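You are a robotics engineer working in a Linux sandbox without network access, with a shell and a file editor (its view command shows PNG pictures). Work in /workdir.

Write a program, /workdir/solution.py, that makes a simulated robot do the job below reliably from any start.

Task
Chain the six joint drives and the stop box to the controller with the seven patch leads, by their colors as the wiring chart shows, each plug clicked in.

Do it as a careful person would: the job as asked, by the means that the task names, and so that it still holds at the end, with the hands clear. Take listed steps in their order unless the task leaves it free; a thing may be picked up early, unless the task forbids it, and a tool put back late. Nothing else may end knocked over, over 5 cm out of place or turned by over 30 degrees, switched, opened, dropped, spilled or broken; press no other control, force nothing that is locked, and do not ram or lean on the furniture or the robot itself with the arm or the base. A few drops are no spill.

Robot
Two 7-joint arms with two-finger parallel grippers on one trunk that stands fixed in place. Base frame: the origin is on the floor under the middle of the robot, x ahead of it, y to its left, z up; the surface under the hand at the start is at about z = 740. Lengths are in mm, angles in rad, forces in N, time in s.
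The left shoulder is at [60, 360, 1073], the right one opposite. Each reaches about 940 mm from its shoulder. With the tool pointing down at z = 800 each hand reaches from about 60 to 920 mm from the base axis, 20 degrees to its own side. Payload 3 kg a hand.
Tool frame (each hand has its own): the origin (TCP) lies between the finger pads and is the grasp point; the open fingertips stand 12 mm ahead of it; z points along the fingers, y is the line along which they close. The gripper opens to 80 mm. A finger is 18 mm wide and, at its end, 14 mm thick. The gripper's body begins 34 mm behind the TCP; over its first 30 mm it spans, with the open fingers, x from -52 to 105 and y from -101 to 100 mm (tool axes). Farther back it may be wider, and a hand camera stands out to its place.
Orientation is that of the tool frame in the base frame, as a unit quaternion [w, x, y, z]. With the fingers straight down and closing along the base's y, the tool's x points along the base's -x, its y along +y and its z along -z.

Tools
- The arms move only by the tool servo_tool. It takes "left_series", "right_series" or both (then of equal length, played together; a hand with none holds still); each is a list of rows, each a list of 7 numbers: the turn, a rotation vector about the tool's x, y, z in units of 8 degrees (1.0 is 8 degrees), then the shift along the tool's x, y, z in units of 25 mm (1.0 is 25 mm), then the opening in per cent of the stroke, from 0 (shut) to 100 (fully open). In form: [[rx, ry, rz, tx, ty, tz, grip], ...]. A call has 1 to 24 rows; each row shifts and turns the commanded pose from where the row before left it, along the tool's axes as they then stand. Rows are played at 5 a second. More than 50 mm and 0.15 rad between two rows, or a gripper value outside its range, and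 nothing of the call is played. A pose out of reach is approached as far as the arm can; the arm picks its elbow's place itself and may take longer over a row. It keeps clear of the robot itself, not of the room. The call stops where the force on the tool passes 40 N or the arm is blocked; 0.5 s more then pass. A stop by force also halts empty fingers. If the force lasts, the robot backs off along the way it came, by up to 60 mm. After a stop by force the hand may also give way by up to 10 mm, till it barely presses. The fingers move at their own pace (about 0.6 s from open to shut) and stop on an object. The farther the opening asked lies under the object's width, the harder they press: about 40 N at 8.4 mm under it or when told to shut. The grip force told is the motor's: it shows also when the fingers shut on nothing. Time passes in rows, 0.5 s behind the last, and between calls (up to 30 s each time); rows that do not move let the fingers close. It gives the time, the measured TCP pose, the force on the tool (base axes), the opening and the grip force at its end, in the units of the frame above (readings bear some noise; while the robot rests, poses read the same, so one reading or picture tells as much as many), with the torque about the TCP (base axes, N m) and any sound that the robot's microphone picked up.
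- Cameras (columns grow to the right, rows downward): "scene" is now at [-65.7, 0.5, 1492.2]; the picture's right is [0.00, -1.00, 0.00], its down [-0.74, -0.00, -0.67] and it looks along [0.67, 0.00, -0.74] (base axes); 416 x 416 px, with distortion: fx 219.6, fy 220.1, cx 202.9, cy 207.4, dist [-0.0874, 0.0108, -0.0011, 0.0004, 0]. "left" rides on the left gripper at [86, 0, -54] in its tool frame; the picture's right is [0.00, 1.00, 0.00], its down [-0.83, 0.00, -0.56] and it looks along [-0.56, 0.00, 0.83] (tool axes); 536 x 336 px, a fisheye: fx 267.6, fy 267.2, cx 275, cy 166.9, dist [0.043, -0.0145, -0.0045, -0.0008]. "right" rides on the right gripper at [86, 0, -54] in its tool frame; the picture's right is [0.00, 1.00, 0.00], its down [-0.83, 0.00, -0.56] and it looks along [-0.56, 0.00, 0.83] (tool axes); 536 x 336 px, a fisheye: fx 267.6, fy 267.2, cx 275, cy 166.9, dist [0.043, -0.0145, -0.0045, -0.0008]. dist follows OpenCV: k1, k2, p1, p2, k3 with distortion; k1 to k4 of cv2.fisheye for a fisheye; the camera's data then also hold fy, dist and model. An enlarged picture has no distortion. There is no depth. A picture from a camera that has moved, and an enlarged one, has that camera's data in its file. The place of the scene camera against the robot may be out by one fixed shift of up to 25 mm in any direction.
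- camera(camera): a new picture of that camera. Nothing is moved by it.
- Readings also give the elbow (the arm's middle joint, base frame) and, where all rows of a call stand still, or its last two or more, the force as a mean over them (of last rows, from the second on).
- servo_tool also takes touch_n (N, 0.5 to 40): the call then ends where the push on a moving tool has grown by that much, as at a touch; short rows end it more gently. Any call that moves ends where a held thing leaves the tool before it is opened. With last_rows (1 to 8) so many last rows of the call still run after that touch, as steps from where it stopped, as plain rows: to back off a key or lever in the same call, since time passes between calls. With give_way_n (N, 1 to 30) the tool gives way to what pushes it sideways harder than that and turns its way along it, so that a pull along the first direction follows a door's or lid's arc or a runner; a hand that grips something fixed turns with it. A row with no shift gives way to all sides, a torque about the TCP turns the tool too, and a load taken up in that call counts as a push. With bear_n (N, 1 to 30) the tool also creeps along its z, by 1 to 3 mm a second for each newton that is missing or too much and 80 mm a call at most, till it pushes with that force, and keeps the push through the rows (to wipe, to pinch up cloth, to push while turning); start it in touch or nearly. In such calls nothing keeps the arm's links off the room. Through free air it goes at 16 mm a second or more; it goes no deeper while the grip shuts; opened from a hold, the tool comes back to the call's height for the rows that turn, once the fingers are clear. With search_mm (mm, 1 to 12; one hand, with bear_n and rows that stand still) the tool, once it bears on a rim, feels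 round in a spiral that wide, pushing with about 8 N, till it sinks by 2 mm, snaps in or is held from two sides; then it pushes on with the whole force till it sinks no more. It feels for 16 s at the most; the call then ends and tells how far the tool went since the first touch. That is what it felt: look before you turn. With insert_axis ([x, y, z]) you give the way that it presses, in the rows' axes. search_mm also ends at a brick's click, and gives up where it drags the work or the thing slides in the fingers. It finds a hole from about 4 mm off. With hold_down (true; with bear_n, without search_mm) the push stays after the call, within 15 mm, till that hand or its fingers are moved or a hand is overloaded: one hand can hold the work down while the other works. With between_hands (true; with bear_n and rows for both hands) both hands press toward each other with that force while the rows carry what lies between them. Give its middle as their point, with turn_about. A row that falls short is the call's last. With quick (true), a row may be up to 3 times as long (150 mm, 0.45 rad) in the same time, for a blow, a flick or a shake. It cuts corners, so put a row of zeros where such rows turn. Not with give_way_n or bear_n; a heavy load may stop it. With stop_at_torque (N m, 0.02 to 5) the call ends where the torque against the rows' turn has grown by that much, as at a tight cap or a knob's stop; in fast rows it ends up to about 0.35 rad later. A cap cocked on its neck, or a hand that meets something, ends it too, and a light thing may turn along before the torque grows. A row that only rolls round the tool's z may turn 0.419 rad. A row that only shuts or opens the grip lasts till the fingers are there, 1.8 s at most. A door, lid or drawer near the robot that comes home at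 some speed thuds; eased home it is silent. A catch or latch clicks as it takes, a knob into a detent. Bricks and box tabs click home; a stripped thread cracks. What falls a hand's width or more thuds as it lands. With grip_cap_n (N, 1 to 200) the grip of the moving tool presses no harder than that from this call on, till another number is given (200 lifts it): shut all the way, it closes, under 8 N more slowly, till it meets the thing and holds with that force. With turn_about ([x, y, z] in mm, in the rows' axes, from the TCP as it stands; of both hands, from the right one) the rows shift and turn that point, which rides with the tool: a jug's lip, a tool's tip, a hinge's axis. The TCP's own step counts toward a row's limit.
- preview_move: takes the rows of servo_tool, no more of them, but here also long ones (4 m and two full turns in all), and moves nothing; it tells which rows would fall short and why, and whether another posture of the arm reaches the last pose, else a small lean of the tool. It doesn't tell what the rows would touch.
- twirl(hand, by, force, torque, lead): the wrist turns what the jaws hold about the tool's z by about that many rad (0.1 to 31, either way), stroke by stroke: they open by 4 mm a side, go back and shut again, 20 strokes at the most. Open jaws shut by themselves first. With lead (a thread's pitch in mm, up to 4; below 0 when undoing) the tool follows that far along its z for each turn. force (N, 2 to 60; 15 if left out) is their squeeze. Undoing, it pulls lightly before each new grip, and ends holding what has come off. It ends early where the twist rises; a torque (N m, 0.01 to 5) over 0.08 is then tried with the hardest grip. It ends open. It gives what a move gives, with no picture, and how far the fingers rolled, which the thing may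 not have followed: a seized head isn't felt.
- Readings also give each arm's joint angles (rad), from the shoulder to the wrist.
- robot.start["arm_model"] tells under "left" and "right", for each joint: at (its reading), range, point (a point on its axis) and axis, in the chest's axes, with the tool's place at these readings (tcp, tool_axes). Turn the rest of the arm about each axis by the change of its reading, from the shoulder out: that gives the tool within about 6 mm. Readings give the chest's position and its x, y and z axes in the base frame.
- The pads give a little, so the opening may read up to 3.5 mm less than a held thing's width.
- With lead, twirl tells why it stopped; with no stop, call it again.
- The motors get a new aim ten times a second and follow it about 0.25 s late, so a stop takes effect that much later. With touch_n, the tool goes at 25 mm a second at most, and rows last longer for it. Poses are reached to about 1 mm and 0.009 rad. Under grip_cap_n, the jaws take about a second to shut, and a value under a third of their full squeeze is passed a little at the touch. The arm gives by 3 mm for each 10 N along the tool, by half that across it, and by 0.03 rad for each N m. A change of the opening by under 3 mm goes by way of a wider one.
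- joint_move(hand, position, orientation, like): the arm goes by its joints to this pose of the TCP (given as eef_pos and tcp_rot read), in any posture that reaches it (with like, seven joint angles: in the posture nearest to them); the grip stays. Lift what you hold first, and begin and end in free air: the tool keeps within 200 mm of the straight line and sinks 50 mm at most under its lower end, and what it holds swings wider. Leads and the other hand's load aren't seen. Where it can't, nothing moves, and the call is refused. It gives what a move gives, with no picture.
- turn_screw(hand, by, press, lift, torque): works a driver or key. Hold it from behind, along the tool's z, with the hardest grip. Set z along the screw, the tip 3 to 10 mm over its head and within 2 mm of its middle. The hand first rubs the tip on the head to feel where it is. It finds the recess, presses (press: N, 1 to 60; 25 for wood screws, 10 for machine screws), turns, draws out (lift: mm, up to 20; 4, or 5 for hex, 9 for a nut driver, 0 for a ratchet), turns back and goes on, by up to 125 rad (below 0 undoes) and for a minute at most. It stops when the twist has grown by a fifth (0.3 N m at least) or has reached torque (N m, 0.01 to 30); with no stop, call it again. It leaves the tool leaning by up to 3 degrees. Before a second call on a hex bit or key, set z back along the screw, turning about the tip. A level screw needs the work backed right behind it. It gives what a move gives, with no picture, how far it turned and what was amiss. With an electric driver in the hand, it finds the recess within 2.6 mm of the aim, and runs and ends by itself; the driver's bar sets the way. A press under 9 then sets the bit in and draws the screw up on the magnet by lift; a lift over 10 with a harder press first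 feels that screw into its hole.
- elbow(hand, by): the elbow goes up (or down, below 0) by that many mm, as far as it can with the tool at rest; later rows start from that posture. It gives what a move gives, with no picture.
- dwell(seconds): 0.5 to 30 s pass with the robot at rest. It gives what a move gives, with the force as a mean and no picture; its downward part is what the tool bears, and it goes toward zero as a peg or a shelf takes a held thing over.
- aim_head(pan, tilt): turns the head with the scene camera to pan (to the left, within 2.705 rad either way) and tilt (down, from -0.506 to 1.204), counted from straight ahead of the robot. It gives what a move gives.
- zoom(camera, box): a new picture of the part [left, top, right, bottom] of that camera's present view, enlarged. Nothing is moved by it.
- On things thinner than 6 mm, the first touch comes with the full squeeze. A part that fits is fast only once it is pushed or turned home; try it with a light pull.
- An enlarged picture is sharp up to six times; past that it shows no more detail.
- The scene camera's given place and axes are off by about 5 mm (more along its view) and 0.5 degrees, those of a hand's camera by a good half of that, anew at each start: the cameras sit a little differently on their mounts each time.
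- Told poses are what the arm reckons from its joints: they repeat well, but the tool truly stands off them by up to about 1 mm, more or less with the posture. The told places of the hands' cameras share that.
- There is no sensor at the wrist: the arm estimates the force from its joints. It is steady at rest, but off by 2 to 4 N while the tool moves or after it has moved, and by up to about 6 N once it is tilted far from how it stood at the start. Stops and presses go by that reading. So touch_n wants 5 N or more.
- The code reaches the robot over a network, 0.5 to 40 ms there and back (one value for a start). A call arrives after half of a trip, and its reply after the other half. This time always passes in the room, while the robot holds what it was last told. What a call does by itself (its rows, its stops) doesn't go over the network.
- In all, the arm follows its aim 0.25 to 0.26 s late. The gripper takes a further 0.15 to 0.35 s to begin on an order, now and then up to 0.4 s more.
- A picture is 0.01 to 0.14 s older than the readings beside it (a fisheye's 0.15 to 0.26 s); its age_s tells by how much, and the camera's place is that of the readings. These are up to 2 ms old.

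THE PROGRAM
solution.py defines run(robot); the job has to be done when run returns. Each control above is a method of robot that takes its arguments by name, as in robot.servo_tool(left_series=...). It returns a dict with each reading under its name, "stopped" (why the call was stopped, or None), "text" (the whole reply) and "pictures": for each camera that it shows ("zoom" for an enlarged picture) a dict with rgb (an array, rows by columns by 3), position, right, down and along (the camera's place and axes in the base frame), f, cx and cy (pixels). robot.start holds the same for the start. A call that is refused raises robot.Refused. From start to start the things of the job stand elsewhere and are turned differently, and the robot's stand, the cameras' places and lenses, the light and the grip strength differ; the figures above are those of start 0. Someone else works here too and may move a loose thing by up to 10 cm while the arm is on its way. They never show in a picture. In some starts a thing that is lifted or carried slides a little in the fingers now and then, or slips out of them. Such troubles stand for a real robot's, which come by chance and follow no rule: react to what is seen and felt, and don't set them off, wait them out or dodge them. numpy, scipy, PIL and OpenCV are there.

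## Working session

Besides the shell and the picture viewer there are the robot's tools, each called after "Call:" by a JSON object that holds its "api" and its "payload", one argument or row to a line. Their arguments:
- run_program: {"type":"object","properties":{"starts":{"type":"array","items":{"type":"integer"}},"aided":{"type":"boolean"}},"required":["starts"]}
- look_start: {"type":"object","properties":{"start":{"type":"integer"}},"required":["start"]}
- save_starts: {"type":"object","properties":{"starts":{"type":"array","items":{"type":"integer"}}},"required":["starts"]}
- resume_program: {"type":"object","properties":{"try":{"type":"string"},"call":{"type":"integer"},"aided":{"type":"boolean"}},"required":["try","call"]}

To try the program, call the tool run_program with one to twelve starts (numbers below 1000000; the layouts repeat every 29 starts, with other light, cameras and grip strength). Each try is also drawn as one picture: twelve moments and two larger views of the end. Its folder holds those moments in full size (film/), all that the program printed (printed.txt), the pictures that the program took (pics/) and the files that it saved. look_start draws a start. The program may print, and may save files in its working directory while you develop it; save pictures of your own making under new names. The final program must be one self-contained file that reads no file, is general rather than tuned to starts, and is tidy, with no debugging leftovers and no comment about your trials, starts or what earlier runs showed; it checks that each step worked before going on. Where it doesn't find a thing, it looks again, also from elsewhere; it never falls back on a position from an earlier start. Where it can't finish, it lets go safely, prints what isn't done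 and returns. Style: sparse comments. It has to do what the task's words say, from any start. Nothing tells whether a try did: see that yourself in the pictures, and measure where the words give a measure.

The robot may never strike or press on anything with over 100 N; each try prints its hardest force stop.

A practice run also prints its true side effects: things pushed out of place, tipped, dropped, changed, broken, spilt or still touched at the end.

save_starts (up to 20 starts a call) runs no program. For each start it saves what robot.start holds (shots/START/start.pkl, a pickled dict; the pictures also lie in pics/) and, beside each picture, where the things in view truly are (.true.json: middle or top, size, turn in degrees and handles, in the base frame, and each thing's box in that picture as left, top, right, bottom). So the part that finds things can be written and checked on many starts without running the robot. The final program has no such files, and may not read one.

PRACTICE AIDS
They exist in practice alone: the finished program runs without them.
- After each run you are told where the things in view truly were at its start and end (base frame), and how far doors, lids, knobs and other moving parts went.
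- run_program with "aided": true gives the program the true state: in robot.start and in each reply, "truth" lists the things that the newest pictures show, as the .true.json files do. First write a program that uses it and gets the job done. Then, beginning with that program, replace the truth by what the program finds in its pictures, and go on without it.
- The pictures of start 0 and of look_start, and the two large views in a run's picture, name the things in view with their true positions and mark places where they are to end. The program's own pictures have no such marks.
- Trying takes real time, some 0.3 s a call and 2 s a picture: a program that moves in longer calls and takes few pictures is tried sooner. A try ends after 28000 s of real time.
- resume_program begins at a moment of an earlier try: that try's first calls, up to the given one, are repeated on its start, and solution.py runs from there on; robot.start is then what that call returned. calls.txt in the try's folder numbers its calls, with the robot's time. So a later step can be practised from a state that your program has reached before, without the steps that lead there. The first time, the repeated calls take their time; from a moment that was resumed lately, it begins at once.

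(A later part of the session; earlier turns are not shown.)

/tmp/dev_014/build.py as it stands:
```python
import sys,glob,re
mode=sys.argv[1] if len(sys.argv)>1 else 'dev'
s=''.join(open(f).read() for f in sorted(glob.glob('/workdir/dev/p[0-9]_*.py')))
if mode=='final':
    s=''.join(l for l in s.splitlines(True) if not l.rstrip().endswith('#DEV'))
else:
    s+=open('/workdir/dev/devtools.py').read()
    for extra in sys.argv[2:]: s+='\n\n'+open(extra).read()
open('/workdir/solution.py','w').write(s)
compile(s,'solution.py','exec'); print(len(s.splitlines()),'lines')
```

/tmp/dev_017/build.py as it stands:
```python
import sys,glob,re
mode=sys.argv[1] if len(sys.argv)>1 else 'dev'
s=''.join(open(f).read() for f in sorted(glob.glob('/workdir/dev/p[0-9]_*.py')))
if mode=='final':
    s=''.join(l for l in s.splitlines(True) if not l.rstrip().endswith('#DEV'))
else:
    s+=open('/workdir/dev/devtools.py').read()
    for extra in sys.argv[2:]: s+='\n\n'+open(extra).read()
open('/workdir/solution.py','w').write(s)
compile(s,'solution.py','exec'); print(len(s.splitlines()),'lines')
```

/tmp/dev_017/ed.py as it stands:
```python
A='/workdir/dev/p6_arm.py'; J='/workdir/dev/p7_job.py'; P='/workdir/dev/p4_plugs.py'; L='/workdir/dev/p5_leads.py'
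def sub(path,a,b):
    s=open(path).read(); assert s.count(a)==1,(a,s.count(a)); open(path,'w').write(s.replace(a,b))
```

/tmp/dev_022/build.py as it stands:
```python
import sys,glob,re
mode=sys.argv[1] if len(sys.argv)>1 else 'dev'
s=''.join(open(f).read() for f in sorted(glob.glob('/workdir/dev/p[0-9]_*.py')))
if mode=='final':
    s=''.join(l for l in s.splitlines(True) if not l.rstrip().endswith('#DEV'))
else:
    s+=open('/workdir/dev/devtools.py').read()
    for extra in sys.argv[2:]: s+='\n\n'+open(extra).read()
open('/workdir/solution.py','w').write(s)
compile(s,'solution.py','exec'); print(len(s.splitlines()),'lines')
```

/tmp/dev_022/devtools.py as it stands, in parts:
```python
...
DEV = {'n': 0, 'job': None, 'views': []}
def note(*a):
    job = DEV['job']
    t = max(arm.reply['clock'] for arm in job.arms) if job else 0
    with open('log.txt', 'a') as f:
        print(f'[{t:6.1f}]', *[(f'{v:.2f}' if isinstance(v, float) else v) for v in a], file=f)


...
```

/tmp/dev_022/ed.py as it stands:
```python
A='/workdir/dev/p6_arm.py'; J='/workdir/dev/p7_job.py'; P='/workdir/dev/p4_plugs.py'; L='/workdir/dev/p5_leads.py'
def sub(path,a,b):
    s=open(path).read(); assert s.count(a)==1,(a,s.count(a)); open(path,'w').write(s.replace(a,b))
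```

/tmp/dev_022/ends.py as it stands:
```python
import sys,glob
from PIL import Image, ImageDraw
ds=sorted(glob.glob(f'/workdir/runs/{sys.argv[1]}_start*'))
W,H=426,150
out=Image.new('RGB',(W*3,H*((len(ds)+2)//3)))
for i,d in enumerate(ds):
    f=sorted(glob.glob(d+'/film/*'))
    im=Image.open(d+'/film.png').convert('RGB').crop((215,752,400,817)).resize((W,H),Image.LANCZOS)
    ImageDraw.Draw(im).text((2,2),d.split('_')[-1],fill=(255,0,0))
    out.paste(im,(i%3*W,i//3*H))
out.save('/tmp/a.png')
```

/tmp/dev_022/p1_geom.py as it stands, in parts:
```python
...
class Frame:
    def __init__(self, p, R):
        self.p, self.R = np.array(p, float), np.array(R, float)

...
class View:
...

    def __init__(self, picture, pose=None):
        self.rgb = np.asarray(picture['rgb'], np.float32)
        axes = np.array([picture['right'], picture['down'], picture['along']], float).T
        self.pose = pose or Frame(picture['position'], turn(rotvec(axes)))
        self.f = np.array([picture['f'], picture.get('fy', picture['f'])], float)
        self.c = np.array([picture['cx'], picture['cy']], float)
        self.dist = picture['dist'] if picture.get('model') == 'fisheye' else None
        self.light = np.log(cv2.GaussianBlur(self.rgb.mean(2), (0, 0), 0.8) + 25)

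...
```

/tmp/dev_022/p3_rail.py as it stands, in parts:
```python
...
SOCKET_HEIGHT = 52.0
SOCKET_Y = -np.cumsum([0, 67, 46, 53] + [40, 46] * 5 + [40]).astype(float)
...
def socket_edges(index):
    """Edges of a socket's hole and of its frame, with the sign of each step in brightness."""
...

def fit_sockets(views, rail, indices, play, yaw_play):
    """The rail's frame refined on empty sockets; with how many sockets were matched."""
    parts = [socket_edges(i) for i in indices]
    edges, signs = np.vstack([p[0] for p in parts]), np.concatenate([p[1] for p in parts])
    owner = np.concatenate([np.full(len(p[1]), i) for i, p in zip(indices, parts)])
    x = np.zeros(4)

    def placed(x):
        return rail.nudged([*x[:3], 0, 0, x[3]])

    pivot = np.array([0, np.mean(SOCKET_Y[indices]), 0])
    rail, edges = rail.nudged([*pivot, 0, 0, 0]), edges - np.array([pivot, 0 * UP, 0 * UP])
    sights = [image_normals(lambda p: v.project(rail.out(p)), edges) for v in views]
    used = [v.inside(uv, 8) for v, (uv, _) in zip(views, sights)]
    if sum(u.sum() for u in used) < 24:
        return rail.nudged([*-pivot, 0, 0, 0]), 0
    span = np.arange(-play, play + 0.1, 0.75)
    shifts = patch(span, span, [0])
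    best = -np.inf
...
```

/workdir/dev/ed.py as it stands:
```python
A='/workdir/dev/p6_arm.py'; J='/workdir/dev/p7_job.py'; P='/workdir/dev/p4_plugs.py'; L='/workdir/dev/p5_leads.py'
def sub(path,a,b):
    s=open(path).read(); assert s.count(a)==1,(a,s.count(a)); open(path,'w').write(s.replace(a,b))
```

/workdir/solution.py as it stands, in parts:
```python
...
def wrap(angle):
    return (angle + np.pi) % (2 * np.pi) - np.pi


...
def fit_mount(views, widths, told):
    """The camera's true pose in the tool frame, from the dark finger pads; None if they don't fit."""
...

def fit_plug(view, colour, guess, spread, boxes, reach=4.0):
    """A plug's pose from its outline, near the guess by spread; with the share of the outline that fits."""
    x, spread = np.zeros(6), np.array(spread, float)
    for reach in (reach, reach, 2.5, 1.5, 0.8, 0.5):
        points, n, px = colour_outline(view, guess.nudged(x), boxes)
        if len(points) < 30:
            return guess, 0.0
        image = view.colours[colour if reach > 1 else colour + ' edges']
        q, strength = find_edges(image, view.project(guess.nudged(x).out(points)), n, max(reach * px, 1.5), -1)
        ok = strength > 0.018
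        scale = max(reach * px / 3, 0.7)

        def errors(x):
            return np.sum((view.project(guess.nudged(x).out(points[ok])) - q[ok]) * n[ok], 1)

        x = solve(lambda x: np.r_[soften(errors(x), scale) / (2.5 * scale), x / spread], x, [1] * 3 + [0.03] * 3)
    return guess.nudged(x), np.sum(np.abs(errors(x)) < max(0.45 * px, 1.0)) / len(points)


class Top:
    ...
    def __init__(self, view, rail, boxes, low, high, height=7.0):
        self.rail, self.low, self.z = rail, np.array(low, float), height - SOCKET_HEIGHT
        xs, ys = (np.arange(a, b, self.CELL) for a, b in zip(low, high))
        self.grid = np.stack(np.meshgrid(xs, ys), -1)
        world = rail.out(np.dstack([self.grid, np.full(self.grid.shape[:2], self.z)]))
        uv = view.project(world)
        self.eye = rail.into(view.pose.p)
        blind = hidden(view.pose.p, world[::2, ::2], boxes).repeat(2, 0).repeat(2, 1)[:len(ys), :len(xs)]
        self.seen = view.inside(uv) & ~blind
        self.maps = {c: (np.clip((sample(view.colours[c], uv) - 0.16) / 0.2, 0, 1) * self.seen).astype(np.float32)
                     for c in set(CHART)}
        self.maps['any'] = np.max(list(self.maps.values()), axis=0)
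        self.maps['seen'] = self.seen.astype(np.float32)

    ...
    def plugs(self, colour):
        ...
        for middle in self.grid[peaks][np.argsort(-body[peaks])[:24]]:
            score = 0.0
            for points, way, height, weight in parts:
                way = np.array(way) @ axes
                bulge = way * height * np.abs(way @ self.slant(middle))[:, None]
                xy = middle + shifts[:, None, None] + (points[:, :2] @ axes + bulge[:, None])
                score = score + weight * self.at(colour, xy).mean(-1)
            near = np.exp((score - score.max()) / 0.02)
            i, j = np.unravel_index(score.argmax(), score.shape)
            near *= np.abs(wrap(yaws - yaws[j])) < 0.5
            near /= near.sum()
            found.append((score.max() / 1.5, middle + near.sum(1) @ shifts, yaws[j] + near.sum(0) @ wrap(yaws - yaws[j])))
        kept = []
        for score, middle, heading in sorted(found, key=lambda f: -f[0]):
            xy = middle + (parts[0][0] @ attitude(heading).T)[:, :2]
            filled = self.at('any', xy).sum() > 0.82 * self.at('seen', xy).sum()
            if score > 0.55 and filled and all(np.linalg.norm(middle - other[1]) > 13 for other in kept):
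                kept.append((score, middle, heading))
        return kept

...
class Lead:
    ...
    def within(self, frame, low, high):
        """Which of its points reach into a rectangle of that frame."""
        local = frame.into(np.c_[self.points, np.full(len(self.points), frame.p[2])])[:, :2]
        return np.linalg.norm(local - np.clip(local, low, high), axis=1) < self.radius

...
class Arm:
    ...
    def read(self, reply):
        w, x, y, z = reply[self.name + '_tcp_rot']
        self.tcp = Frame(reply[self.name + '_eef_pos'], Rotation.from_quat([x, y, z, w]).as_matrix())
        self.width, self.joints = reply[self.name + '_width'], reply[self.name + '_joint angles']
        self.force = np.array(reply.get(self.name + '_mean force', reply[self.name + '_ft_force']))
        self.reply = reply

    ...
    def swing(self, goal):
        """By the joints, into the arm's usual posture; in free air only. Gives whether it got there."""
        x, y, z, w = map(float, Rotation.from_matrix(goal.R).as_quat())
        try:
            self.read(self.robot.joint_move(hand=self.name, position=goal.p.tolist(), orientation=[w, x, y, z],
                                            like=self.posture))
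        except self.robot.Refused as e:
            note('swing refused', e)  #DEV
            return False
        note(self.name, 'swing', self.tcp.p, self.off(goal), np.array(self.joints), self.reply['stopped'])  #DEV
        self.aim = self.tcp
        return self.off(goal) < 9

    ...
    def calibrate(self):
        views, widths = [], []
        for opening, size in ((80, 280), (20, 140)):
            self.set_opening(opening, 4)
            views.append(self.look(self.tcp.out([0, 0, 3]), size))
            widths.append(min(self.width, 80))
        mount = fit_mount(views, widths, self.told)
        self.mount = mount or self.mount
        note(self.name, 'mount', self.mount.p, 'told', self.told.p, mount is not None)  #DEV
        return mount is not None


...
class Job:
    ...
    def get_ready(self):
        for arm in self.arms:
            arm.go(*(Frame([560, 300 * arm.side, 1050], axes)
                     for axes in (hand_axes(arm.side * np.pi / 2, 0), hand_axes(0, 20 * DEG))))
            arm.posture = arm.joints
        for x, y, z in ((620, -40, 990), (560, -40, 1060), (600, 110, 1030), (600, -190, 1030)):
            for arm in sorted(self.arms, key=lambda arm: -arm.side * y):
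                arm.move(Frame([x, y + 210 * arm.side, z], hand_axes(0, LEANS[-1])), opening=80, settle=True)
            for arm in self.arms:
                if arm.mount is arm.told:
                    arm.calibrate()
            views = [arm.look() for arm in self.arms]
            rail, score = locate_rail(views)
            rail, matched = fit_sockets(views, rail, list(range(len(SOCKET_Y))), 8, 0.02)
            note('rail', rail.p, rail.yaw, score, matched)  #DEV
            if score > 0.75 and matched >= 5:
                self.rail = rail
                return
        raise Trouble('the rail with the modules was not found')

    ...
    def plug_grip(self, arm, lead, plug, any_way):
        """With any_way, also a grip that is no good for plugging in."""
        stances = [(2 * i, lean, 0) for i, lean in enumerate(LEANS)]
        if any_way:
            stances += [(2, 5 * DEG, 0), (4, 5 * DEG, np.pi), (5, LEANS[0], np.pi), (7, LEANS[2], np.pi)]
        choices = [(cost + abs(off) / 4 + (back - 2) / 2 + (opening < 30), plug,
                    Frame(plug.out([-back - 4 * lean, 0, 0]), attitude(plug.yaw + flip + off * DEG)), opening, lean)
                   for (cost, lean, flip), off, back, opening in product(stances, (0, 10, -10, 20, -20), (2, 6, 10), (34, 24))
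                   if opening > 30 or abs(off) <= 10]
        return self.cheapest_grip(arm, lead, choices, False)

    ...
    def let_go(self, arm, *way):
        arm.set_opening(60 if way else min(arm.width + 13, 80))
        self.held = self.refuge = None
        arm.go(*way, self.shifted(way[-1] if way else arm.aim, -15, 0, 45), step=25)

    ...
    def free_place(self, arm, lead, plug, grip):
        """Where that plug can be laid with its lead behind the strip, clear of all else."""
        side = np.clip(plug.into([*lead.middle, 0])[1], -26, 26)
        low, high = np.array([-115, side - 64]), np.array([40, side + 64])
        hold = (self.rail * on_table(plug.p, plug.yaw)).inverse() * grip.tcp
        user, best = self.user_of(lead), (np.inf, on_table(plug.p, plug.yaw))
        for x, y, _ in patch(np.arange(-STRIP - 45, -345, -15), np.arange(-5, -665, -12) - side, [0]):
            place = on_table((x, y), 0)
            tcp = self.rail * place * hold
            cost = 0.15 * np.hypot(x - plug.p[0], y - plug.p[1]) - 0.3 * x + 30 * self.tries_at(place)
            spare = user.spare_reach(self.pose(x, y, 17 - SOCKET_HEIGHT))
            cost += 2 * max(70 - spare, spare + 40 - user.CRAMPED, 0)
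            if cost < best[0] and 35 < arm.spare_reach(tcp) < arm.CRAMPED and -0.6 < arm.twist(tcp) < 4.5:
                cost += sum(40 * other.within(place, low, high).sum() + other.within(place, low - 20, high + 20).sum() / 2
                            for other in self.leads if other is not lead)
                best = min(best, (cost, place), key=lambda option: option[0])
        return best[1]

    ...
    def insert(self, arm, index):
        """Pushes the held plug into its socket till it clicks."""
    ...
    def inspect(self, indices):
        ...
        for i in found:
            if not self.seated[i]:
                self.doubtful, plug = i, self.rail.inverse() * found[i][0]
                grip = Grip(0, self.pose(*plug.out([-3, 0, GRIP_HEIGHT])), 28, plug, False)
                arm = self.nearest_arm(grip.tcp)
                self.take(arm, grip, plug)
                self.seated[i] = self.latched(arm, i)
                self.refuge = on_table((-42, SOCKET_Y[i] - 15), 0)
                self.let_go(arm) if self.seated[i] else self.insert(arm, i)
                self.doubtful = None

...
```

```bash
cd /workdir; grep -n "View(\|\.rail\b" dev/devtools.py | head; grep -n "reach=" dev/p*.py dev/devtools.py | head
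cat > /tmp/tidy.py <<'EOF'
exec(open('/workdir/dev/ed.py').read())
G='/workdir/dev/p1_geom.py'; R='/workdir/dev/p3_rail.py'
sub(A,"""        except self.robot.Refused as e:
            note('swing refused', e)  #DEV
""","""        except self.robot.Refused:
            note('swing refused')  #DEV
""")
sub(A,"reply[self.name + '_ft_force']))\n","reply[self.name + '_ft_force']))  #DEV\n")
sub(A,"""        mount = fit_mount(views, widths, self.told)
        self.mount = mount or self.mount
        note(self.name, 'mount', self.mount.p, 'told', self.told.p, mount is not None)  #DEV
        return mount is not None
""","""        self.mount = fit_mount(views, widths, self.told) or self.mount
        note(self.name, 'mount', self.mount.p, 'told', self.told.p, self.mount is not self.told)  #DEV
""")
sub(G,"def __init__(self, picture, pose=None):","def __init__(self, picture):")
sub(G,"self.pose = pose or Frame(picture['position']","self.pose = Frame(picture['position']")
sub(P,"def fit_plug(view, colour, guess, spread, boxes, reach=4.0):","def fit_plug(view, colour, guess, spread, boxes):")
sub(P,"for reach in (reach, reach, 2.5, 1.5, 0.8, 0.5):","for reach in (4.0, 4.0, 2.5, 1.5, 0.8, 0.5):")
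sub(P,"self.rail, self.low, self.z = rail, np.array(low, float), height - SOCKET_HEIGHT","self.low, self.z = np.array(low, float), height - SOCKET_HEIGHT")
sub(R,"def fit_sockets(views, rail, indices, play, yaw_play):","def fit_sockets(views, rail, play=8, yaw_play=0.02):")
sub(R,"""    parts = [socket_edges(i) for i in indices]
""","""    indices = range(len(SOCKET_Y))
    parts = [socket_edges(i) for i in indices]
""")
sub(R,"np.mean(SOCKET_Y[indices])","SOCKET_Y.mean()")
sub(J,"fit_sockets(views, rail, list(range(len(SOCKET_Y))), 8, 0.02)","fit_sockets(views, rail)")
sub(J,"""                self.let_go(arm) if self.seated[i] else self.insert(arm, i)
""","""                if self.seated[i]:
                    self.let_go(arm)
                else:
                    self.insert(arm, i)
""")
EOF
python3 /tmp/tidy.py; python3 dev/build.py final
cat > dev/lint.py <<'EOF'
import ast,builtins,re
src=open('/workdir/solution.py').read(); t=ast.parse(src)
names=[n for n in ast.walk(t) if isinstance(n,ast.Name)]
loaded={n.id for n in names if isinstance(n.ctx,ast.Load)}
stored={n.id for n in names if isinstance(n.ctx,ast.Store)}
args={a.arg for a in ast.walk(t) if isinstance(a,ast.arg)}
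defs={n.name for n in ast.walk(t) if isinstance(n,(ast.FunctionDef,ast.ClassDef))}
imps={(a.asname or a.name) for n in ast.walk(t) if isinstance(n,(ast.Import,ast.ImportFrom)) for a in n.names}
exc={n.name for n in ast.walk(t) if isinstance(n,ast.ExceptHandler) and n.name}
attrl={n.attr for n in ast.walk(t) if isinstance(n,ast.Attribute) and isinstance(n.ctx,ast.Load)}
attrs={n.attr for n in ast.walk(t) if isinstance(n,ast.Attribute) and isinstance(n.ctx,ast.Store)}
print('undefined',loaded-stored-args-defs-imps-exc-set(dir(builtins)))
print('unused defs',{d for d in defs-loaded-attrl if not d.startswith('__')})
print('unused imports',imps-loaded); print('unused attrs',attrs-attrl); print('unused globals',stored-loaded-attrl)
for f in ast.walk(t):
    if isinstance(f,ast.FunctionDef):
        l={n.id for n in ast.walk(f) if isinstance(n,ast.Name) and isinstance(n.ctx,ast.Load)}
        s={n.id for n in ast.walk(f) if isinstance(n,ast.Name) and isinstance(n.ctx,ast.Store)}|{a.arg for a in ast.walk(f) if isinstance(a,ast.arg)}
        if s-l-{'_','self'}: print(f.name,'unused',s-l-{'_'})
print('long',[(i+1,len(l)) for i,l in enumerate(src.splitlines()) if len(l)>120])
print(re.findall(r'open\(|DEV|note\(|truth|import os|pickle',src))
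EOF
python3 dev/lint.py
```

```text
23:                         'rail': None if DEV['job'].rail is None else (DEV['job'].rail.p, DEV['job'].rail.R), 'seated': list(DEV['job'].seated), 'clock': arm.reply['clock']})
30:    local = job.rail.inverse() * plug
dev/p4_plugs.py:97:def fit_plug(view, colour, guess, spread, boxes, reach=4.0):
1364 lines
undefined set()
unused defs {'run'}
unused imports set()
unused attrs set()
unused globals {'_'}
plugs unused {'i'}
long [(495, 122), (1032, 126), (1110, 122)]
[]
```

```bash
cd /workdir; sed -n '495p;1032p;1110p' solution.py
cat > /tmp/tidy2.py <<'EOF'
exec(open('/workdir/dev/ed.py').read())
sub(P,"""            i, j = np.unravel_index(score.argmax(), score.shape)
            near *=""","""            j = score.argmax() % len(yaws)
            near *=""")
sub(P,"""            found.append((score.max() / 1.5, middle + near.sum(1) @ shifts, yaws[j] + near.sum(0) @ wrap(yaws - yaws[j])))
""","""            heading = yaws[j] + near.sum(0) @ wrap(yaws - yaws[j])
            found.append((score.max() / 1.5, middle + near.sum(1) @ shifts, heading))
""")
sub(J,"""                   for (cost, lean, flip), off, back, opening in product(stances, (0, 10, -10, 20, -20), (2, 6, 10), (34, 24))
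""","""                   for (cost, lean, flip), off, back, opening
                   in product(stances, (0, 10, -10, 20, -20), (2, 6, 10), (34, 24))
""")
sub(J,"""                cost += sum(40 * other.within(place, low, high).sum() + other.within(place, low - 20, high + 20).sum() / 2
""","""                cost += sum(40 * other.within(place, low, high).sum()
                            + other.within(place, low - 20, high + 20).sum() / 2
""")
EOF
python3 /tmp/tidy2.py; python3 dev/build.py final; python3 dev/lint.py; cp solution.py /tmp/final_a.py; sha1sum solution.py
```

```text
            found.append((score.max() / 1.5, middle + near.sum(1) @ shifts, yaws[j] + near.sum(0) @ wrap(yaws - yaws[j])))
                   for (cost, lean, flip), off, back, opening in product(stances, (0, 10, -10, 20, -20), (2, 6, 10), (34, 24))
                cost += sum(40 * other.within(place, low, high).sum() + other.within(place, low - 20, high + 20).sum() / 2
1367 lines
undefined set()
unused defs {'run'}
unused imports set()
unused attrs set()
unused globals {'_'}
long []
[]
607f3a47aa78af6b498c81214b4efbb39d37e9f9  solution.py
```

Call:
{"api": "run_program", "payload": {
  "starts": [406,407,409,411,413,416,420,422,425,428,430,433]
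}}

```text
start 406: the program ran to its end; ended at 671 s after 454 calls; force stops 0; side effects: none; picture: runs/023_start406/film.png
truly, at the start (base frame, mm): red patch lead middle [573.0, 53.0, 743.0]; red plug middle [644.0, 69.0, 747.0], turned -97.0 degrees; red plug middle [638.0, 20.0, 747.0], turned -97.0 degrees; blue patch lead middle [584.0, 254.0, 743.0]; blue plug middle [652.0, 282.0, 747.0], turned -87.0 degrees; blue plug middle [655.0, 232.0, 747.0], turned -87.0 degrees; blue patch lead middle [596.0, -54.0, 743.0]; blue plug middle [664.0, -26.0, 747.0], turned -87.0 degrees; blue plug middle [666.0, -76.0, 747.0], turned -87.0 degrees; blue patch lead middle [650.0, -264.0, 743.0]; blue plug middle [724.0, -267.0, 747.0], turned -112.0 degrees; blue plug middle [705.0, -313.0, 747.0], turned -112.0 degrees; yellow patch lead middle [661.0, 353.0, 743.0]; yellow plug middle [714.0, 404.0, 747.0], turned -66.0 degrees; yellow plug middle [734.0, 359.0, 747.0], turned -66.0 degrees; yellow patch lead middle [663.0, 83.0, 745.0]
truly, at the end (base frame, mm): red patch lead middle [711.0, 328.0, 787.0]; red plug middle [780.0, 362.0, 792.0], turned -89.0 degrees; red plug middle [780.0, 295.0, 792.0], turned -90.0 degrees; blue patch lead middle [710.0, 134.0, 787.0]; blue plug middle [780.0, 156.0, 792.0], turned -91.0 degrees; blue plug middle [780.0, 110.0, 793.0], turned -90.0 degrees; blue patch lead middle [711.0, 223.0, 786.0]; blue plug middle [780.0, 249.0, 792.0], turned -89.0 degrees; blue plug middle [780.0, 196.0, 792.0], turned -90.0 degrees; blue patch lead middle [710.0, 47.0, 788.0]; blue plug middle [780.0, 70.0, 792.0], turned -90.0 degrees; blue plug middle [780.0, 24.0, 793.0], turned -90.0 degrees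; yellow patch lead middle [710.0, -40.0, 788.0]; yellow plug middle [780.0, -16.0, 792.0], turned -89.0 degrees; yellow plug middle [780.0, -62.0, 793.0], turned -90.0 degrees; yellow patch lead middle [723.0, -185.0, 790.0]
All seven leads are clicked in.

start 407: the program ran to its end; ended at 558 s after 375 calls; force stops 0; side effects: none; picture: runs/023_start407/film.png
truly, at the start (base frame, mm): red patch lead middle [638.0, 10.0, 743.0]; red plug middle [707.0, 36.0, 747.0], turned -89.0 degrees; red plug middle [707.0, -14.0, 747.0], turned -89.0 degrees; blue patch lead middle [581.0, 234.0, 744.0]; blue plug middle [655.0, 231.0, 747.0], turned -112.0 degrees; blue plug middle [636.0, 185.0, 747.0], turned -112.0 degrees; blue patch lead middle [687.0, -146.0, 743.0]; blue plug middle [756.0, -121.0, 747.0], turned -90.0 degrees; blue plug middle [757.0, -171.0, 747.0], turned -90.0 degrees; blue patch lead middle [663.0, -281.0, 743.0]; blue plug middle [735.0, -266.0, 747.0], turned -98.0 degrees; blue plug middle [728.0, -316.0, 747.0], turned -98.0 degrees; yellow patch lead middle [651.0, 232.0, 743.0]; yellow plug middle [706.0, 282.0, 747.0], turned -68.0 degrees; yellow plug middle [724.0, 235.0, 747.0], turned -68.0 degrees; yellow patch lead middle [675.0, 146.0, 743.0]
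truly, at the end (base frame, mm): red patch lead middle [711.0, 279.0, 788.0]; red plug middle [780.0, 312.0, 792.0], turned -90.0 degrees; red plug middle [780.0, 245.0, 793.0], turned -90.0 degrees; blue patch lead middle [711.0, 173.0, 788.0]; blue plug middle [780.0, 199.0, 792.0], turned -90.0 degrees; blue plug middle [780.0, 146.0, 793.0], turned -90.0 degrees; blue patch lead middle [711.0, 83.0, 787.0]; blue plug middle [780.0, 106.0, 792.0], turned -90.0 degrees; blue plug middle [780.0, 60.0, 792.0], turned -90.0 degrees; blue patch lead middle [711.0, -2.0, 787.0]; blue plug middle [780.0, 20.0, 792.0], turned -90.0 degrees; blue plug middle [780.0, -25.0, 792.0], turned -90.0 degrees; yellow patch lead middle [710.0, -175.0, 788.0]; yellow plug middle [780.0, -152.0, 792.0], turned -90.0 degrees; yellow plug middle [780.0, -197.0, 793.0], turned -90.0 degrees; yellow patch lead middle [710.0, -261.0, 788.0]
All seven leads are clicked in.

start 409: the program ran to its end; ended at 564 s after 390 calls; force stops 0; side effects: none; picture: runs/023_start409/film.png
truly, at the start (base frame, mm): red patch lead middle [629.0, -150.0, 743.0]; red plug middle [693.0, -135.0, 747.0], turned -84.0 degrees; red plug middle [698.0, -185.0, 747.0], turned -84.0 degrees; blue patch lead middle [633.0, -6.0, 743.0]; blue plug middle [704.0, 11.0, 747.0], turned -96.0 degrees; blue plug middle [699.0, -39.0, 747.0], turned -96.0 degrees; blue patch lead middle [523.0, -206.0, 743.0]; blue plug middle [590.0, -174.0, 747.0], turned -85.0 degrees; blue plug middle [595.0, -224.0, 747.0], turned -85.0 degrees; blue patch lead middle [569.0, -376.0, 743.0]; blue plug middle [641.0, -362.0, 747.0], turned -98.0 degrees; blue plug middle [633.0, -411.0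, 747.0], turned -98.0 degrees; yellow patch lead middle [543.0, 199.0, 743.0]; yellow plug middle [606.0, 237.0, 747.0], turned -79.0 degrees; yellow plug middle [616.0, 188.0, 747.0], turned -79.0 degrees; yellow patch lead middle [633.0, 85.0, 743.0]
truly, at the end (base frame, mm): red patch lead middle [664.0, 192.0, 787.0]; red plug middle [730.0, 212.0, 792.0], turned -89.0 degrees; red plug middle [730.0, 145.0, 792.0], turned -90.0 degrees; blue patch lead middle [661.0, 72.0, 788.0]; blue plug middle [730.0, 99.0, 792.0], turned -89.0 degrees; blue plug middle [730.0, 46.0, 792.0], turned -90.0 degrees; blue patch lead middle [661.0, -103.0, 787.0]; blue plug middle [730.0, -80.0, 792.0], turned -90.0 degrees; blue plug middle [730.0, -126.0, 793.0], turned -90.0 degrees; blue patch lead middle [661.0, -17.0, 788.0]; blue plug middle [730.0, 6.0, 792.0], turned -89.0 degrees; blue plug middle [730.0, -40.0, 793.0], turned -90.0 degrees; yellow patch lead middle [660.0, -190.0, 788.0]; yellow plug middle [730.0, -166.0, 792.0], turned -89.0 degrees; yellow plug middle [730.0, -212.0, 793.0], turned -90.0 degrees; yellow patch lead middle [660.0, -275.0, 786.0]
All seven leads are clicked in.

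start 411: the program ran to its end; ended at 574 s after 394 calls; force stops 0; side effects: none; picture: runs/023_start411/film.png
truly, at the start (base frame, mm): red patch lead middle [590.0, -96.0, 743.0]; red plug middle [662.0, -78.0, 747.0], turned -96.0 degrees; red plug middle [656.0, -128.0, 747.0], turned -96.0 degrees; blue patch lead middle [677.0, 130.0, 743.0]; blue plug middle [750.0, 139.0, 747.0], turned -103.0 degrees; blue plug middle [739.0, 90.0, 747.0], turned -102.0 degrees; blue patch lead middle [590.0, -196.0, 743.0]; blue plug middle [661.0, -174.0, 747.0], turned -93.0 degrees; blue plug middle [658.0, -224.0, 747.0], turned -93.0 degrees; blue patch lead middle [661.0, -382.0, 743.0]; blue plug middle [731.0, -406.0, 747.0], turned -128.0 degrees; blue plug middle [699.0, -445.0, 747.0], turned -128.0 degrees; yellow patch lead middle [577.0, 220.0, 743.0]; yellow plug middle [651.0, 214.0, 747.0], turned -115.0 degrees; yellow plug middle [629.0, 169.0, 747.0], turned -114.0 degrees; yellow patch lead middle [597.0, 14.0, 743.0]
truly, at the end (base frame, mm): red patch lead middle [711.0, 178.0, 787.0]; red plug middle [780.0, 212.0, 792.0], turned -90.0 degrees; red plug middle [780.0, 145.0, 792.0], turned -90.0 degrees; blue patch lead middle [710.0, -103.0, 788.0]; blue plug middle [780.0, -80.0, 792.0], turned -89.0 degrees; blue plug middle [780.0, -126.0, 793.0], turned -90.0 degrees; blue patch lead middle [711.0, 73.0, 788.0]; blue plug middle [780.0, 99.0, 792.0], turned -90.0 degrees; blue plug middle [780.0, 46.0, 793.0], turned -90.0 degrees; blue patch lead middle [710.0, -18.0, 788.0]; blue plug middle [780.0, 6.0, 792.0], turned -88.0 degrees; blue plug middle [780.0, -40.0, 793.0], turned -90.0 degrees;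 yellow patch lead middle [710.0, -189.0, 787.0]; yellow plug middle [780.0, -165.0, 792.0], turned -91.0 degrees; yellow plug middle [780.0, -212.0, 793.0], turned -90.0 degrees; yellow patch lead middle [710.0, -275.0, 787.0]
All seven leads are clicked in.

start 413: the program ran to its end; ended at 606 s after 413 calls; force stops 0; side effects: none; picture: runs/023_start413/film.png
truly, at the start (base frame, mm): red patch lead middle [677.0, -222.0, 743.0]; red plug middle [733.0, -175.0, 747.0], turned -70.0 degrees; red plug middle [750.0, -222.0, 747.0], turned -70.0 degrees; blue patch lead middle [584.0, 61.0, 743.0]; blue plug middle [652.0, 89.0, 747.0], turned -87.0 degrees; blue plug middle [655.0, 39.0, 747.0], turned -87.0 degrees; blue patch lead middle [602.0, -235.0, 743.0]; blue plug middle [674.0, -217.0, 747.0], turned -95.0 degrees; blue plug middle [669.0, -267.0, 747.0], turned -95.0 degrees; blue patch lead middle [668.0, -501.0, 743.0]; blue plug middle [724.0, -453.0, 747.0], turned -70.0 degrees; blue plug middle [741.0, -500.0, 747.0], turned -70.0 degrees; yellow patch lead middle [694.0, 70.0, 744.0]; yellow plug middle [741.0, 66.0, 747.0], turned -89.0 degrees; yellow plug middle [742.0, 16.0, 747.0], turned -89.0 degrees; yellow patch lead middle [616.0, -127.0, 743.0]
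truly, at the end (base frame, mm): red patch lead middle [711.0, 128.0, 787.0]; red plug middle [780.0, 162.0, 792.0], turned -90.0 degrees; red plug middle [780.0, 95.0, 792.0], turned -90.0 degrees; blue patch lead middle [710.0, 23.0, 788.0]; blue plug middle [780.0, 49.0, 792.0], turned -90.0 degrees; blue plug middle [780.0, -4.0, 793.0], turned -91.0 degrees; blue patch lead middle [710.0, -153.0, 788.0]; blue plug middle [780.0, -130.0, 792.0], turned -88.0 degrees; blue plug middle [780.0, -176.0, 793.0], turned -90.0 degrees; blue patch lead middle [710.0, -67.0, 788.0]; blue plug middle [780.0, -44.0, 792.0], turned -90.0 degrees; blue plug middle [780.0, -90.0, 793.0], turned -90.0 degrees; yellow patch lead middle [733.0, -381.0, 791.0]; yellow plug middle [780.0, -388.0, 792.0], turned -90.0 degrees; yellow plug middle [780.0, -434.0, 793.0], turned -90.0 degrees; yellow patch lead middle [710.0, -325.0, 784.0]
All seven leads are clicked in.

start 416: the program ran to its end; ended at 580 s after 389 calls; force stops 0; side effects: none; picture: runs/023_start416/film.png
truly, at the start (base frame, mm): red patch lead middle [680.0, -85.0, 743.0]; red plug middle [752.0, -75.0, 747.0], turned -102.0 degrees; red plug middle [742.0, -124.0, 747.0], turned -102.0 degrees; blue patch lead middle [647.0, 65.0, 743.0]; blue plug middle [717.0, 88.0, 747.0], turned -92.0 degrees; blue plug middle [716.0, 38.0, 747.0], turned -92.0 degrees; blue patch lead middle [597.0, -259.0, 743.0]; blue plug middle [665.0, -229.0, 747.0], turned -86.0 degrees; blue plug middle [668.0, -279.0, 747.0], turned -86.0 degrees; blue patch lead middle [644.0, -455.0, 743.0]; blue plug middle [705.0, -414.0, 747.0], turned -75.0 degrees; blue plug middle [717.0, -462.0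, 747.0], turned -75.0 degrees; yellow patch lead middle [676.0, 165.0, 743.0]; yellow plug middle [727.0, 219.0, 747.0], turned -64.0 degrees; yellow plug middle [749.0, 174.0, 747.0], turned -64.0 degrees; yellow patch lead middle [574.0, -32.0, 743.0]
truly, at the end (base frame, mm): red patch lead middle [711.0, 128.0, 787.0]; red plug middle [780.0, 162.0, 792.0], turned -90.0 degrees; red plug middle [780.0, 95.0, 792.0], turned -90.0 degrees; blue patch lead middle [711.0, -153.0, 787.0]; blue plug middle [780.0, -130.0, 792.0], turned -90.0 degrees; blue plug middle [780.0, -176.0, 792.0], turned -90.0 degrees; blue patch lead middle [711.0, 22.0, 787.0]; blue plug middle [780.0, 49.0, 792.0], turned -89.0 degrees; blue plug middle [780.0, -4.0, 792.0], turned -90.0 degrees; blue patch lead middle [711.0, -67.0, 788.0]; blue plug middle [780.0, -44.0, 792.0], turned -89.0 degrees; blue plug middle [780.0, -90.0, 792.0], turned -90.0 degrees; yellow patch lead middle [710.0, -411.0, 787.0]; yellow plug middle [780.0, -388.0, 792.0], turned -90.0 degrees; yellow plug middle [780.0, -434.0, 792.0], turned -90.0 degrees; yellow patch lead middle [710.0, -326.0, 788.0]
All seven leads are clicked in.

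start 420: the program ran to its end; ended at 551 s after 372 calls; force stops 0; side effects: none; picture: runs/023_start420/film.png
truly, at the start (base frame, mm): red patch lead middle [628.0, -193.0, 743.0]; red plug middle [692.0, -177.0, 747.0], turned -84.0 degrees; red plug middle [697.0, -227.0, 747.0], turned -84.0 degrees; blue patch lead middle [493.0, 36.0, 743.0]; blue plug middle [565.0, 52.0, 747.0], turned -97.0 degrees; blue plug middle [559.0, 2.0, 747.0], turned -97.0 degrees; blue patch lead middle [542.0, -280.0, 743.0]; blue plug middle [587.0, -223.0, 747.0], turned -58.0 degrees; blue plug middle [614.0, -265.0, 747.0], turned -58.0 degrees; blue patch lead middle [513.0, -412.0, 743.0]; blue plug middle [585.0, -425.0, 747.0], turned -120.0 degrees; blue plug middle [560.0, -468.0, 747.0], turned -120.0 degrees; yellow patch lead middle [575.0, 212.0, 743.0]; yellow plug middle [650.0, 211.0, 747.0], turned -111.0 degrees; yellow plug middle [632.0, 164.0, 747.0], turned -111.0 degrees; yellow patch lead middle [599.0, -9.0, 744.0]
truly, at the end (base frame, mm): red patch lead middle [664.0, 142.0, 787.0]; red plug middle [730.0, 162.0, 792.0], turned -90.0 degrees; red plug middle [730.0, 95.0, 792.0], turned -90.0 degrees; blue patch lead middle [660.0, -67.0, 788.0]; blue plug middle [730.0, -44.0, 792.0], turned -90.0 degrees; blue plug middle [730.0, -90.0, 793.0], turned -90.0 degrees; blue patch lead middle [661.0, -153.0, 787.0]; blue plug middle [730.0, -130.0, 792.0], turned -90.0 degrees; blue plug middle [730.0, -176.0, 793.0], turned -90.0 degrees; blue patch lead middle [661.0, 23.0, 787.0]; blue plug middle [730.0, 49.0, 792.0], turned -90.0 degrees; blue plug middle [730.0, -4.0, 793.0], turned -90.0 degrees; yellow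 patch lead middle [660.0, -325.0, 788.0]; yellow plug middle [730.0, -302.0, 792.0], turned -90.0 degrees; yellow plug middle [730.0, -347.0, 793.0], turned -90.0 degrees; yellow patch lead middle [672.0, -436.0, 789.0]
All seven leads are clicked in.

start 422: the program ran to its end; ended at 580 s after 402 calls; force stops 0; side effects: none; picture: runs/023_start422/film.png
truly, at the start (base frame, mm): red patch lead middle [610.0, -13.0, 743.0]; red plug middle [672.0, 27.0, 747.0], turned -77.0 degrees; red plug middle [683.0, -22.0, 747.0], turned -77.0 degrees; blue patch lead middle [496.0, 229.0, 743.0]; blue plug middle [570.0, 231.0, 747.0], turned -108.0 degrees; blue plug middle [554.0, 183.0, 747.0], turned -108.0 degrees; blue patch lead middle [508.0, -107.0, 743.0]; blue plug middle [580.0, -90.0, 747.0], turned -96.0 degrees; blue plug middle [575.0, -140.0, 747.0], turned -96.0 degrees; blue patch lead middle [557.0, -307.0, 743.0]; blue plug middle [619.0, -267.0, 747.0], turned -77.0 degrees; blue plug middle [630.0, -316.0, 747.0], turned -77.0 degrees; yellow patch lead middle [556.0, 318.0, 743.0]; yellow plug middle [617.0, 360.0, 747.0], turned -75.0 degrees; yellow plug middle [630.0, 312.0, 747.0], turned -75.0 degrees; yellow patch lead middle [601.0, 103.0, 743.0]
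truly, at the end (base frame, mm): red patch lead middle [661.0, 278.0, 788.0]; red plug middle [730.0, 312.0, 792.0], turned -89.0 degrees; red plug middle [730.0, 245.0, 793.0], turned -90.0 degrees; blue patch lead middle [660.0, 83.0, 788.0]; blue plug middle [730.0, 106.0, 792.0], turned -90.0 degrees; blue plug middle [730.0, 60.0, 793.0], turned -90.0 degrees; blue patch lead middle [660.0, 173.0, 788.0]; blue plug middle [730.0, 199.0, 792.0], turned -90.0 degrees; blue plug middle [730.0, 146.0, 793.0], turned -90.0 degrees; blue patch lead middle [661.0, -3.0, 788.0]; blue plug middle [730.0, 20.0, 792.0], turned -90.0 degrees; blue plug middle [730.0, -26.0, 793.0], turned -90.0 degrees; yellow patch lead middle [660.0, -175.0, 787.0]; yellow plug middle [730.0, -152.0, 792.0], turned -90.0 degrees; yellow plug middle [730.0, -197.0, 793.0], turned -90.0 degrees; yellow patch lead middle [660.0, -262.0, 787.0]
All seven leads are clicked in.

start 425: the program ran to its end; ended at 595 s after 398 calls; force stops 0; side effects: none; picture: runs/023_start425/film.png
truly, at the start (base frame, mm): red patch lead middle [635.0, -53.0, 743.0]; red plug middle [705.0, -30.0, 747.0], turned -92.0 degrees; red plug middle [703.0, -80.0, 747.0], turned -92.0 degrees; blue patch lead middle [594.0, 138.0, 743.0]; blue plug middle [664.0, 162.0, 747.0], turned -91.0 degrees; blue plug middle [663.0, 112.0, 747.0], turned -91.0 degrees; blue patch lead middle [687.0, -206.0, 743.0]; blue plug middle [755.0, -178.0, 747.0], turned -87.0 degrees; blue plug middle [757.0, -227.0, 747.0], turned -87.0 degrees; blue patch lead middle [698.0, -457.0, 743.0]; blue plug middle [745.0, -399.0, 747.0], turned -59.0 degrees; blue plug middle [771.0, -442.0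, 747.0], turned -59.0 degrees; yellow patch lead middle [657.0, 246.0, 743.0]; yellow plug middle [703.0, 303.0, 747.0], turned -59.0 degrees; yellow plug middle [729.0, 260.0, 747.0], turned -59.0 degrees; yellow patch lead middle [575.0, 53.0, 743.0]
truly, at the end (base frame, mm): red patch lead middle [711.0, 229.0, 787.0]; red plug middle [780.0, 262.0, 792.0], turned -89.0 degrees; red plug middle [780.0, 196.0, 792.0], turned -90.0 degrees; blue patch lead middle [710.0, 123.0, 788.0]; blue plug middle [780.0, 149.0, 792.0], turned -90.0 degrees; blue plug middle [780.0, 96.0, 793.0], turned -90.0 degrees; blue patch lead middle [711.0, 34.0, 788.0]; blue plug middle [780.0, 56.0, 792.0], turned -90.0 degrees; blue plug middle [780.0, 11.0, 792.0], turned -90.0 degrees; blue patch lead middle [711.0, -52.0, 788.0]; blue plug middle [780.0, -30.0, 792.0], turned -90.0 degrees; blue plug middle [780.0, -76.0, 792.0], turned -90.0 degrees; yellow patch lead middle [710.0, -225.0, 788.0]; yellow plug middle [780.0, -202.0, 792.0], turned -90.0 degrees; yellow plug middle [780.0, -248.0, 793.0], turned -90.0 degrees; yellow patch lead middle [710.0, -139.0, 787.0]
All seven leads are clicked in.

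start 428: the program ran to its end; ended at 577 s after 387 calls; force stops 0; side effects: none; picture: runs/023_start428/film.png
truly, at the start (base frame, mm): red patch lead middle [673.0, 13.0, 743.0]; red plug middle [741.0, 40.0, 747.0], turned -88.0 degrees; red plug middle [742.0, -10.0, 747.0], turned -88.0 degrees; blue patch lead middle [549.0, 224.0, 743.0]; blue plug middle [616.0, 216.0, 747.0], turned -117.0 degrees; blue plug middle [613.0, 189.0, 747.0], turned -101.0 degrees; blue patch lead middle [561.0, -119.0, 743.0]; blue plug middle [619.0, -74.0, 747.0], turned -72.0 degrees; blue plug middle [635.0, -122.0, 747.0], turned -72.0 degrees; blue patch lead middle [582.0, -270.0, 743.0]; blue plug middle [654.0, -287.0, 747.0], turned -123.0 degrees; blue plug middle [627.0, -329.0, 747.0], turned -122.0 degrees; yellow patch lead middle [563.0, 293.0, 743.0]; yellow plug middle [626.0, 336.0, 747.0], turned -74.0 degrees; yellow plug middle [634.0, 289.0, 747.0], turned -72.0 degrees; yellow patch lead middle [668.0, 155.0, 743.0]
truly, at the end (base frame, mm): red patch lead middle [711.0, 278.0, 787.0]; red plug middle [780.0, 312.0, 792.0], turned -89.0 degrees; red plug middle [780.0, 245.0, 792.0], turned -90.0 degrees; blue patch lead middle [711.0, -3.0, 788.0]; blue plug middle [780.0, 20.0, 792.0], turned -90.0 degrees; blue plug middle [780.0, -26.0, 793.0], turned -90.0 degrees; blue patch lead middle [710.0, 173.0, 788.0]; blue plug middle [780.0, 199.0, 792.0], turned -89.0 degrees; blue plug middle [780.0, 146.0, 793.0], turned -90.0 degrees; blue patch lead middle [711.0, 83.0, 788.0]; blue plug middle [780.0, 106.0, 792.0], turned -90.0 degrees; blue plug middle [780.0, 60.0, 793.0], turned -90.0 degrees; yellow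 patch lead middle [710.0, -175.0, 788.0]; yellow plug middle [780.0, -152.0, 792.0], turned -90.0 degrees; yellow plug middle [780.0, -198.0, 793.0], turned -90.0 degrees; yellow patch lead middle [710.0, -262.0, 788.0]
All seven leads are clicked in.

start 430: the program ran to its end; ended at 622 s after 415 calls; force stops 0; side effects: none; picture: runs/023_start430/film.png
truly, at the start (base frame, mm): red patch lead middle [522.0, 18.0, 743.0]; red plug middle [576.0, 64.0, 747.0], turned -70.0 degrees; red plug middle [594.0, 28.0, 747.0], turned -63.0 degrees; blue patch lead middle [615.0, 240.0, 743.0]; blue plug middle [684.0, 266.0, 747.0], turned -89.0 degrees; blue plug middle [685.0, 216.0, 747.0], turned -89.0 degrees; blue patch lead middle [624.0, -117.0, 743.0]; blue plug middle [672.0, -61.0, 747.0], turned -61.0 degrees; blue plug middle [697.0, -105.0, 747.0], turned -60.0 degrees; blue patch lead middle [568.0, -297.0, 763.0]; blue plug middle [631.0, -327.0, 754.0], turned 156.0 degrees; blue plug middle [619.0, -339.0, 749.0], turned -35.0 degrees; yellow patch lead middle [518.0, 320.0, 743.0]; yellow plug middle [581.0, 360.0, 747.0], turned -78.0 degrees; yellow plug middle [592.0, 311.0, 747.0], turned -78.0 degrees; yellow patch lead middle [582.0, 116.0, 743.0]
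truly, at the end (base frame, mm): red patch lead middle [661.0, 329.0, 788.0]; red plug middle [730.0, 362.0, 792.0], turned -90.0 degrees; red plug middle [730.0, 296.0, 793.0], turned -90.0 degrees; blue patch lead middle [660.0, 133.0, 788.0]; blue plug middle [730.0, 156.0, 792.0], turned -90.0 degrees; blue plug middle [730.0, 110.0, 793.0], turned -90.0 degrees; blue patch lead middle [661.0, 223.0, 788.0]; blue plug middle [730.0, 249.0, 792.0], turned -90.0 degrees; blue plug middle [730.0, 196.0, 793.0], turned -90.0 degrees; blue patch lead middle [660.0, 47.0, 788.0]; blue plug middle [730.0, 70.0, 792.0], turned -90.0 degrees; blue plug middle [730.0, 24.0, 793.0], turned -90.0 degrees; yellow patch lead middle [660.0, -211.0, 788.0]; yellow plug middle [730.0, -188.0, 792.0], turned -90.0 degrees; yellow plug middle [730.0, -234.0, 793.0], turned -90.0 degrees; yellow patch lead middle [660.0, -125.0, 787.0]
All seven leads are clicked in.

start 433: the program ran to its end; ended at 555 s after 372 calls; force stops 0; side effects: none; picture: runs/023_start433/film.png
truly, at the start (base frame, mm): red patch lead middle [622.0, 76.0, 743.0]; red plug middle [694.0, 102.0, 747.0], turned -97.0 degrees; red plug middle [688.0, 53.0, 747.0], turned -97.0 degrees; blue patch lead middle [524.0, 268.0, 743.0]; blue plug middle [596.0, 282.0, 747.0], turned -99.0 degrees; blue plug middle [589.0, 233.0, 747.0], turned -99.0 degrees; blue patch lead middle [513.0, -50.0, 743.0]; blue plug middle [579.0, -16.0, 747.0], turned -82.0 degrees; blue plug middle [585.0, -65.0, 747.0], turned -82.0 degrees; blue patch lead middle [577.0, -214.0, 745.0]; blue plug middle [647.0, -229.0, 748.0], turned -122.0 degrees; blue plug middle [626.0, -268.0, 747.0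], turned -118.0 degrees; yellow patch lead middle [526.0, 391.0, 743.0]; yellow plug middle [600.0, 384.0, 747.0], turned -116.0 degrees; yellow plug middle [578.0, 339.0, 747.0], turned -116.0 degrees; yellow patch lead middle [549.0, 140.0, 743.0]
truly, at the end (base frame, mm): red patch lead middle [662.0, 321.0, 788.0]; red plug middle [730.0, 362.0, 792.0], turned -89.0 degrees; red plug middle [730.0, 295.0, 792.0], turned -90.0 degrees; blue patch lead middle [660.0, 47.0, 787.0]; blue plug middle [730.0, 70.0, 792.0], turned -90.0 degrees; blue plug middle [730.0, 24.0, 793.0], turned -90.0 degrees; blue patch lead middle [660.0, 223.0, 787.0]; blue plug middle [730.0, 249.0, 792.0], turned -90.0 degrees; blue plug middle [730.0, 196.0, 793.0], turned -90.0 degrees; blue patch lead middle [661.0, 133.0, 787.0]; blue plug middle [730.0, 156.0, 792.0], turned -90.0 degrees; blue plug middle [730.0, 110.0, 793.0], turned -90.0 degrees; yellow patch lead middle [660.0, -125.0, 788.0]; yellow plug middle [730.0, -102.0, 792.0], turned -90.0 degrees; yellow plug middle [730.0, -148.0, 793.0], turned -90.0 degrees; yellow patch lead middle [660.0, -211.0, 788.0]
All seven leads are clicked in.
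```

```bash
cd /workdir; python3 dev/ends.py 023; ls runs/023_start406; head -c 1200 runs/023_start406/calls.txt; echo; for d in runs/023_*; do echo $d $(grep -ciE "left the tool|held thing|thud" $d/calls.txt); done; cat dev/ends.py
```

```text
calls.txt
film
film.png
pics
printed.txt
solution.py
1 5.2 s servo_tool
2 10.3 s servo_tool
3 12.1 s servo_tool
4 14.0 s servo_tool
5 15.3 s servo_tool
6 15.3 s zoom
7 17.2 s servo_tool
8 17.3 s zoom
9 18.8 s servo_tool
10 18.9 s zoom
11 20.8 s servo_tool
12 20.8 s zoom
13 21.1 s camera
14 21.1 s camera
15 24.8 s joint_move
16 27.1 s servo_tool
17 29.7 s joint_move
18 32.0 s servo_tool
19 32.1 s zoom
20 32.3 s zoom
21 34.5 s joint_move
22 36.9 s servo_tool
23 36.9 s zoom
24 38.8 s servo_tool
25 40.3 s servo_tool
26 41.4 s servo_tool
27 43.7 s servo_tool
28 45.3 s joint_move
29 46.5 s servo_tool
30 46.5 s preview_move
31 48.5 s servo_tool
32 50.1 s servo_tool
33 51.2 s servo_tool
34 52.8 s servo_tool
35 53.7 s servo_tool
36 55.2 s servo_tool
37 56.7 s joint_move
38 58.8 s servo_tool
39 61.1 s joint_move
40 63.3 s servo_tool
41 63.4 s zoom
42 63.6 s zoom
43 66.3 s joint_move
44 68.7 s servo_tool
45 68.7 s zoom
46 70.8 s servo_tool
47 72.3 s servo_tool
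48 73.4 s servo_tool
49 75.7 s servo_tool
50 78.0 s joint_move
51 79.8 s servo_tool
52 79.8 s preview_move
53 83.4 s servo_tool
54 84.9 s servo_tool
55 86.0 s servo_tool
56 87.1 s servo_tool
57 88.1 s servo_tool
58 89.4 s servo_tool
59 91.4 s joint_move
60 93.9 s servo_tool
61 96.2 s join
runs/023_start406 0
runs/023_start407 0
runs/023_start409 0
runs/023_start411 0
runs/023_start413 0
runs/023_start416 0
runs/023_start420 0
runs/023_start422 0
runs/023_start425 0
runs/023_start428 0
runs/023_start430 0
runs/023_start433 0
import sys,glob
from PIL import Image, ImageDraw
ds=sorted(glob.glob(f'/workdir/runs/{sys.argv[1]}_start*'))
W,H=160,120
out=Image.new('RGB',(W*8,H*((len(ds)+1)//2)))
for i,d in enumerate(ds):
    fs=sorted(glob.glob(d+'/pics/*.png'))[-4:][::-1]
    for k,f in enumerate(fs):
        im=Image.open(f).convert('RGB'); w,h=im.size
        im=im.crop((0,h//8,w,h*7//8)).resize((W-4*(k==3),H-2),Image.LANCZOS)
        if k==0: ImageDraw.Draw(im).text((2,H-14),d.split('_')[-1],fill=(255,255,255))
        out.paste(im,((i%2*4+k)*W,i//2*H))
out.save('/tmp/a.png')
```

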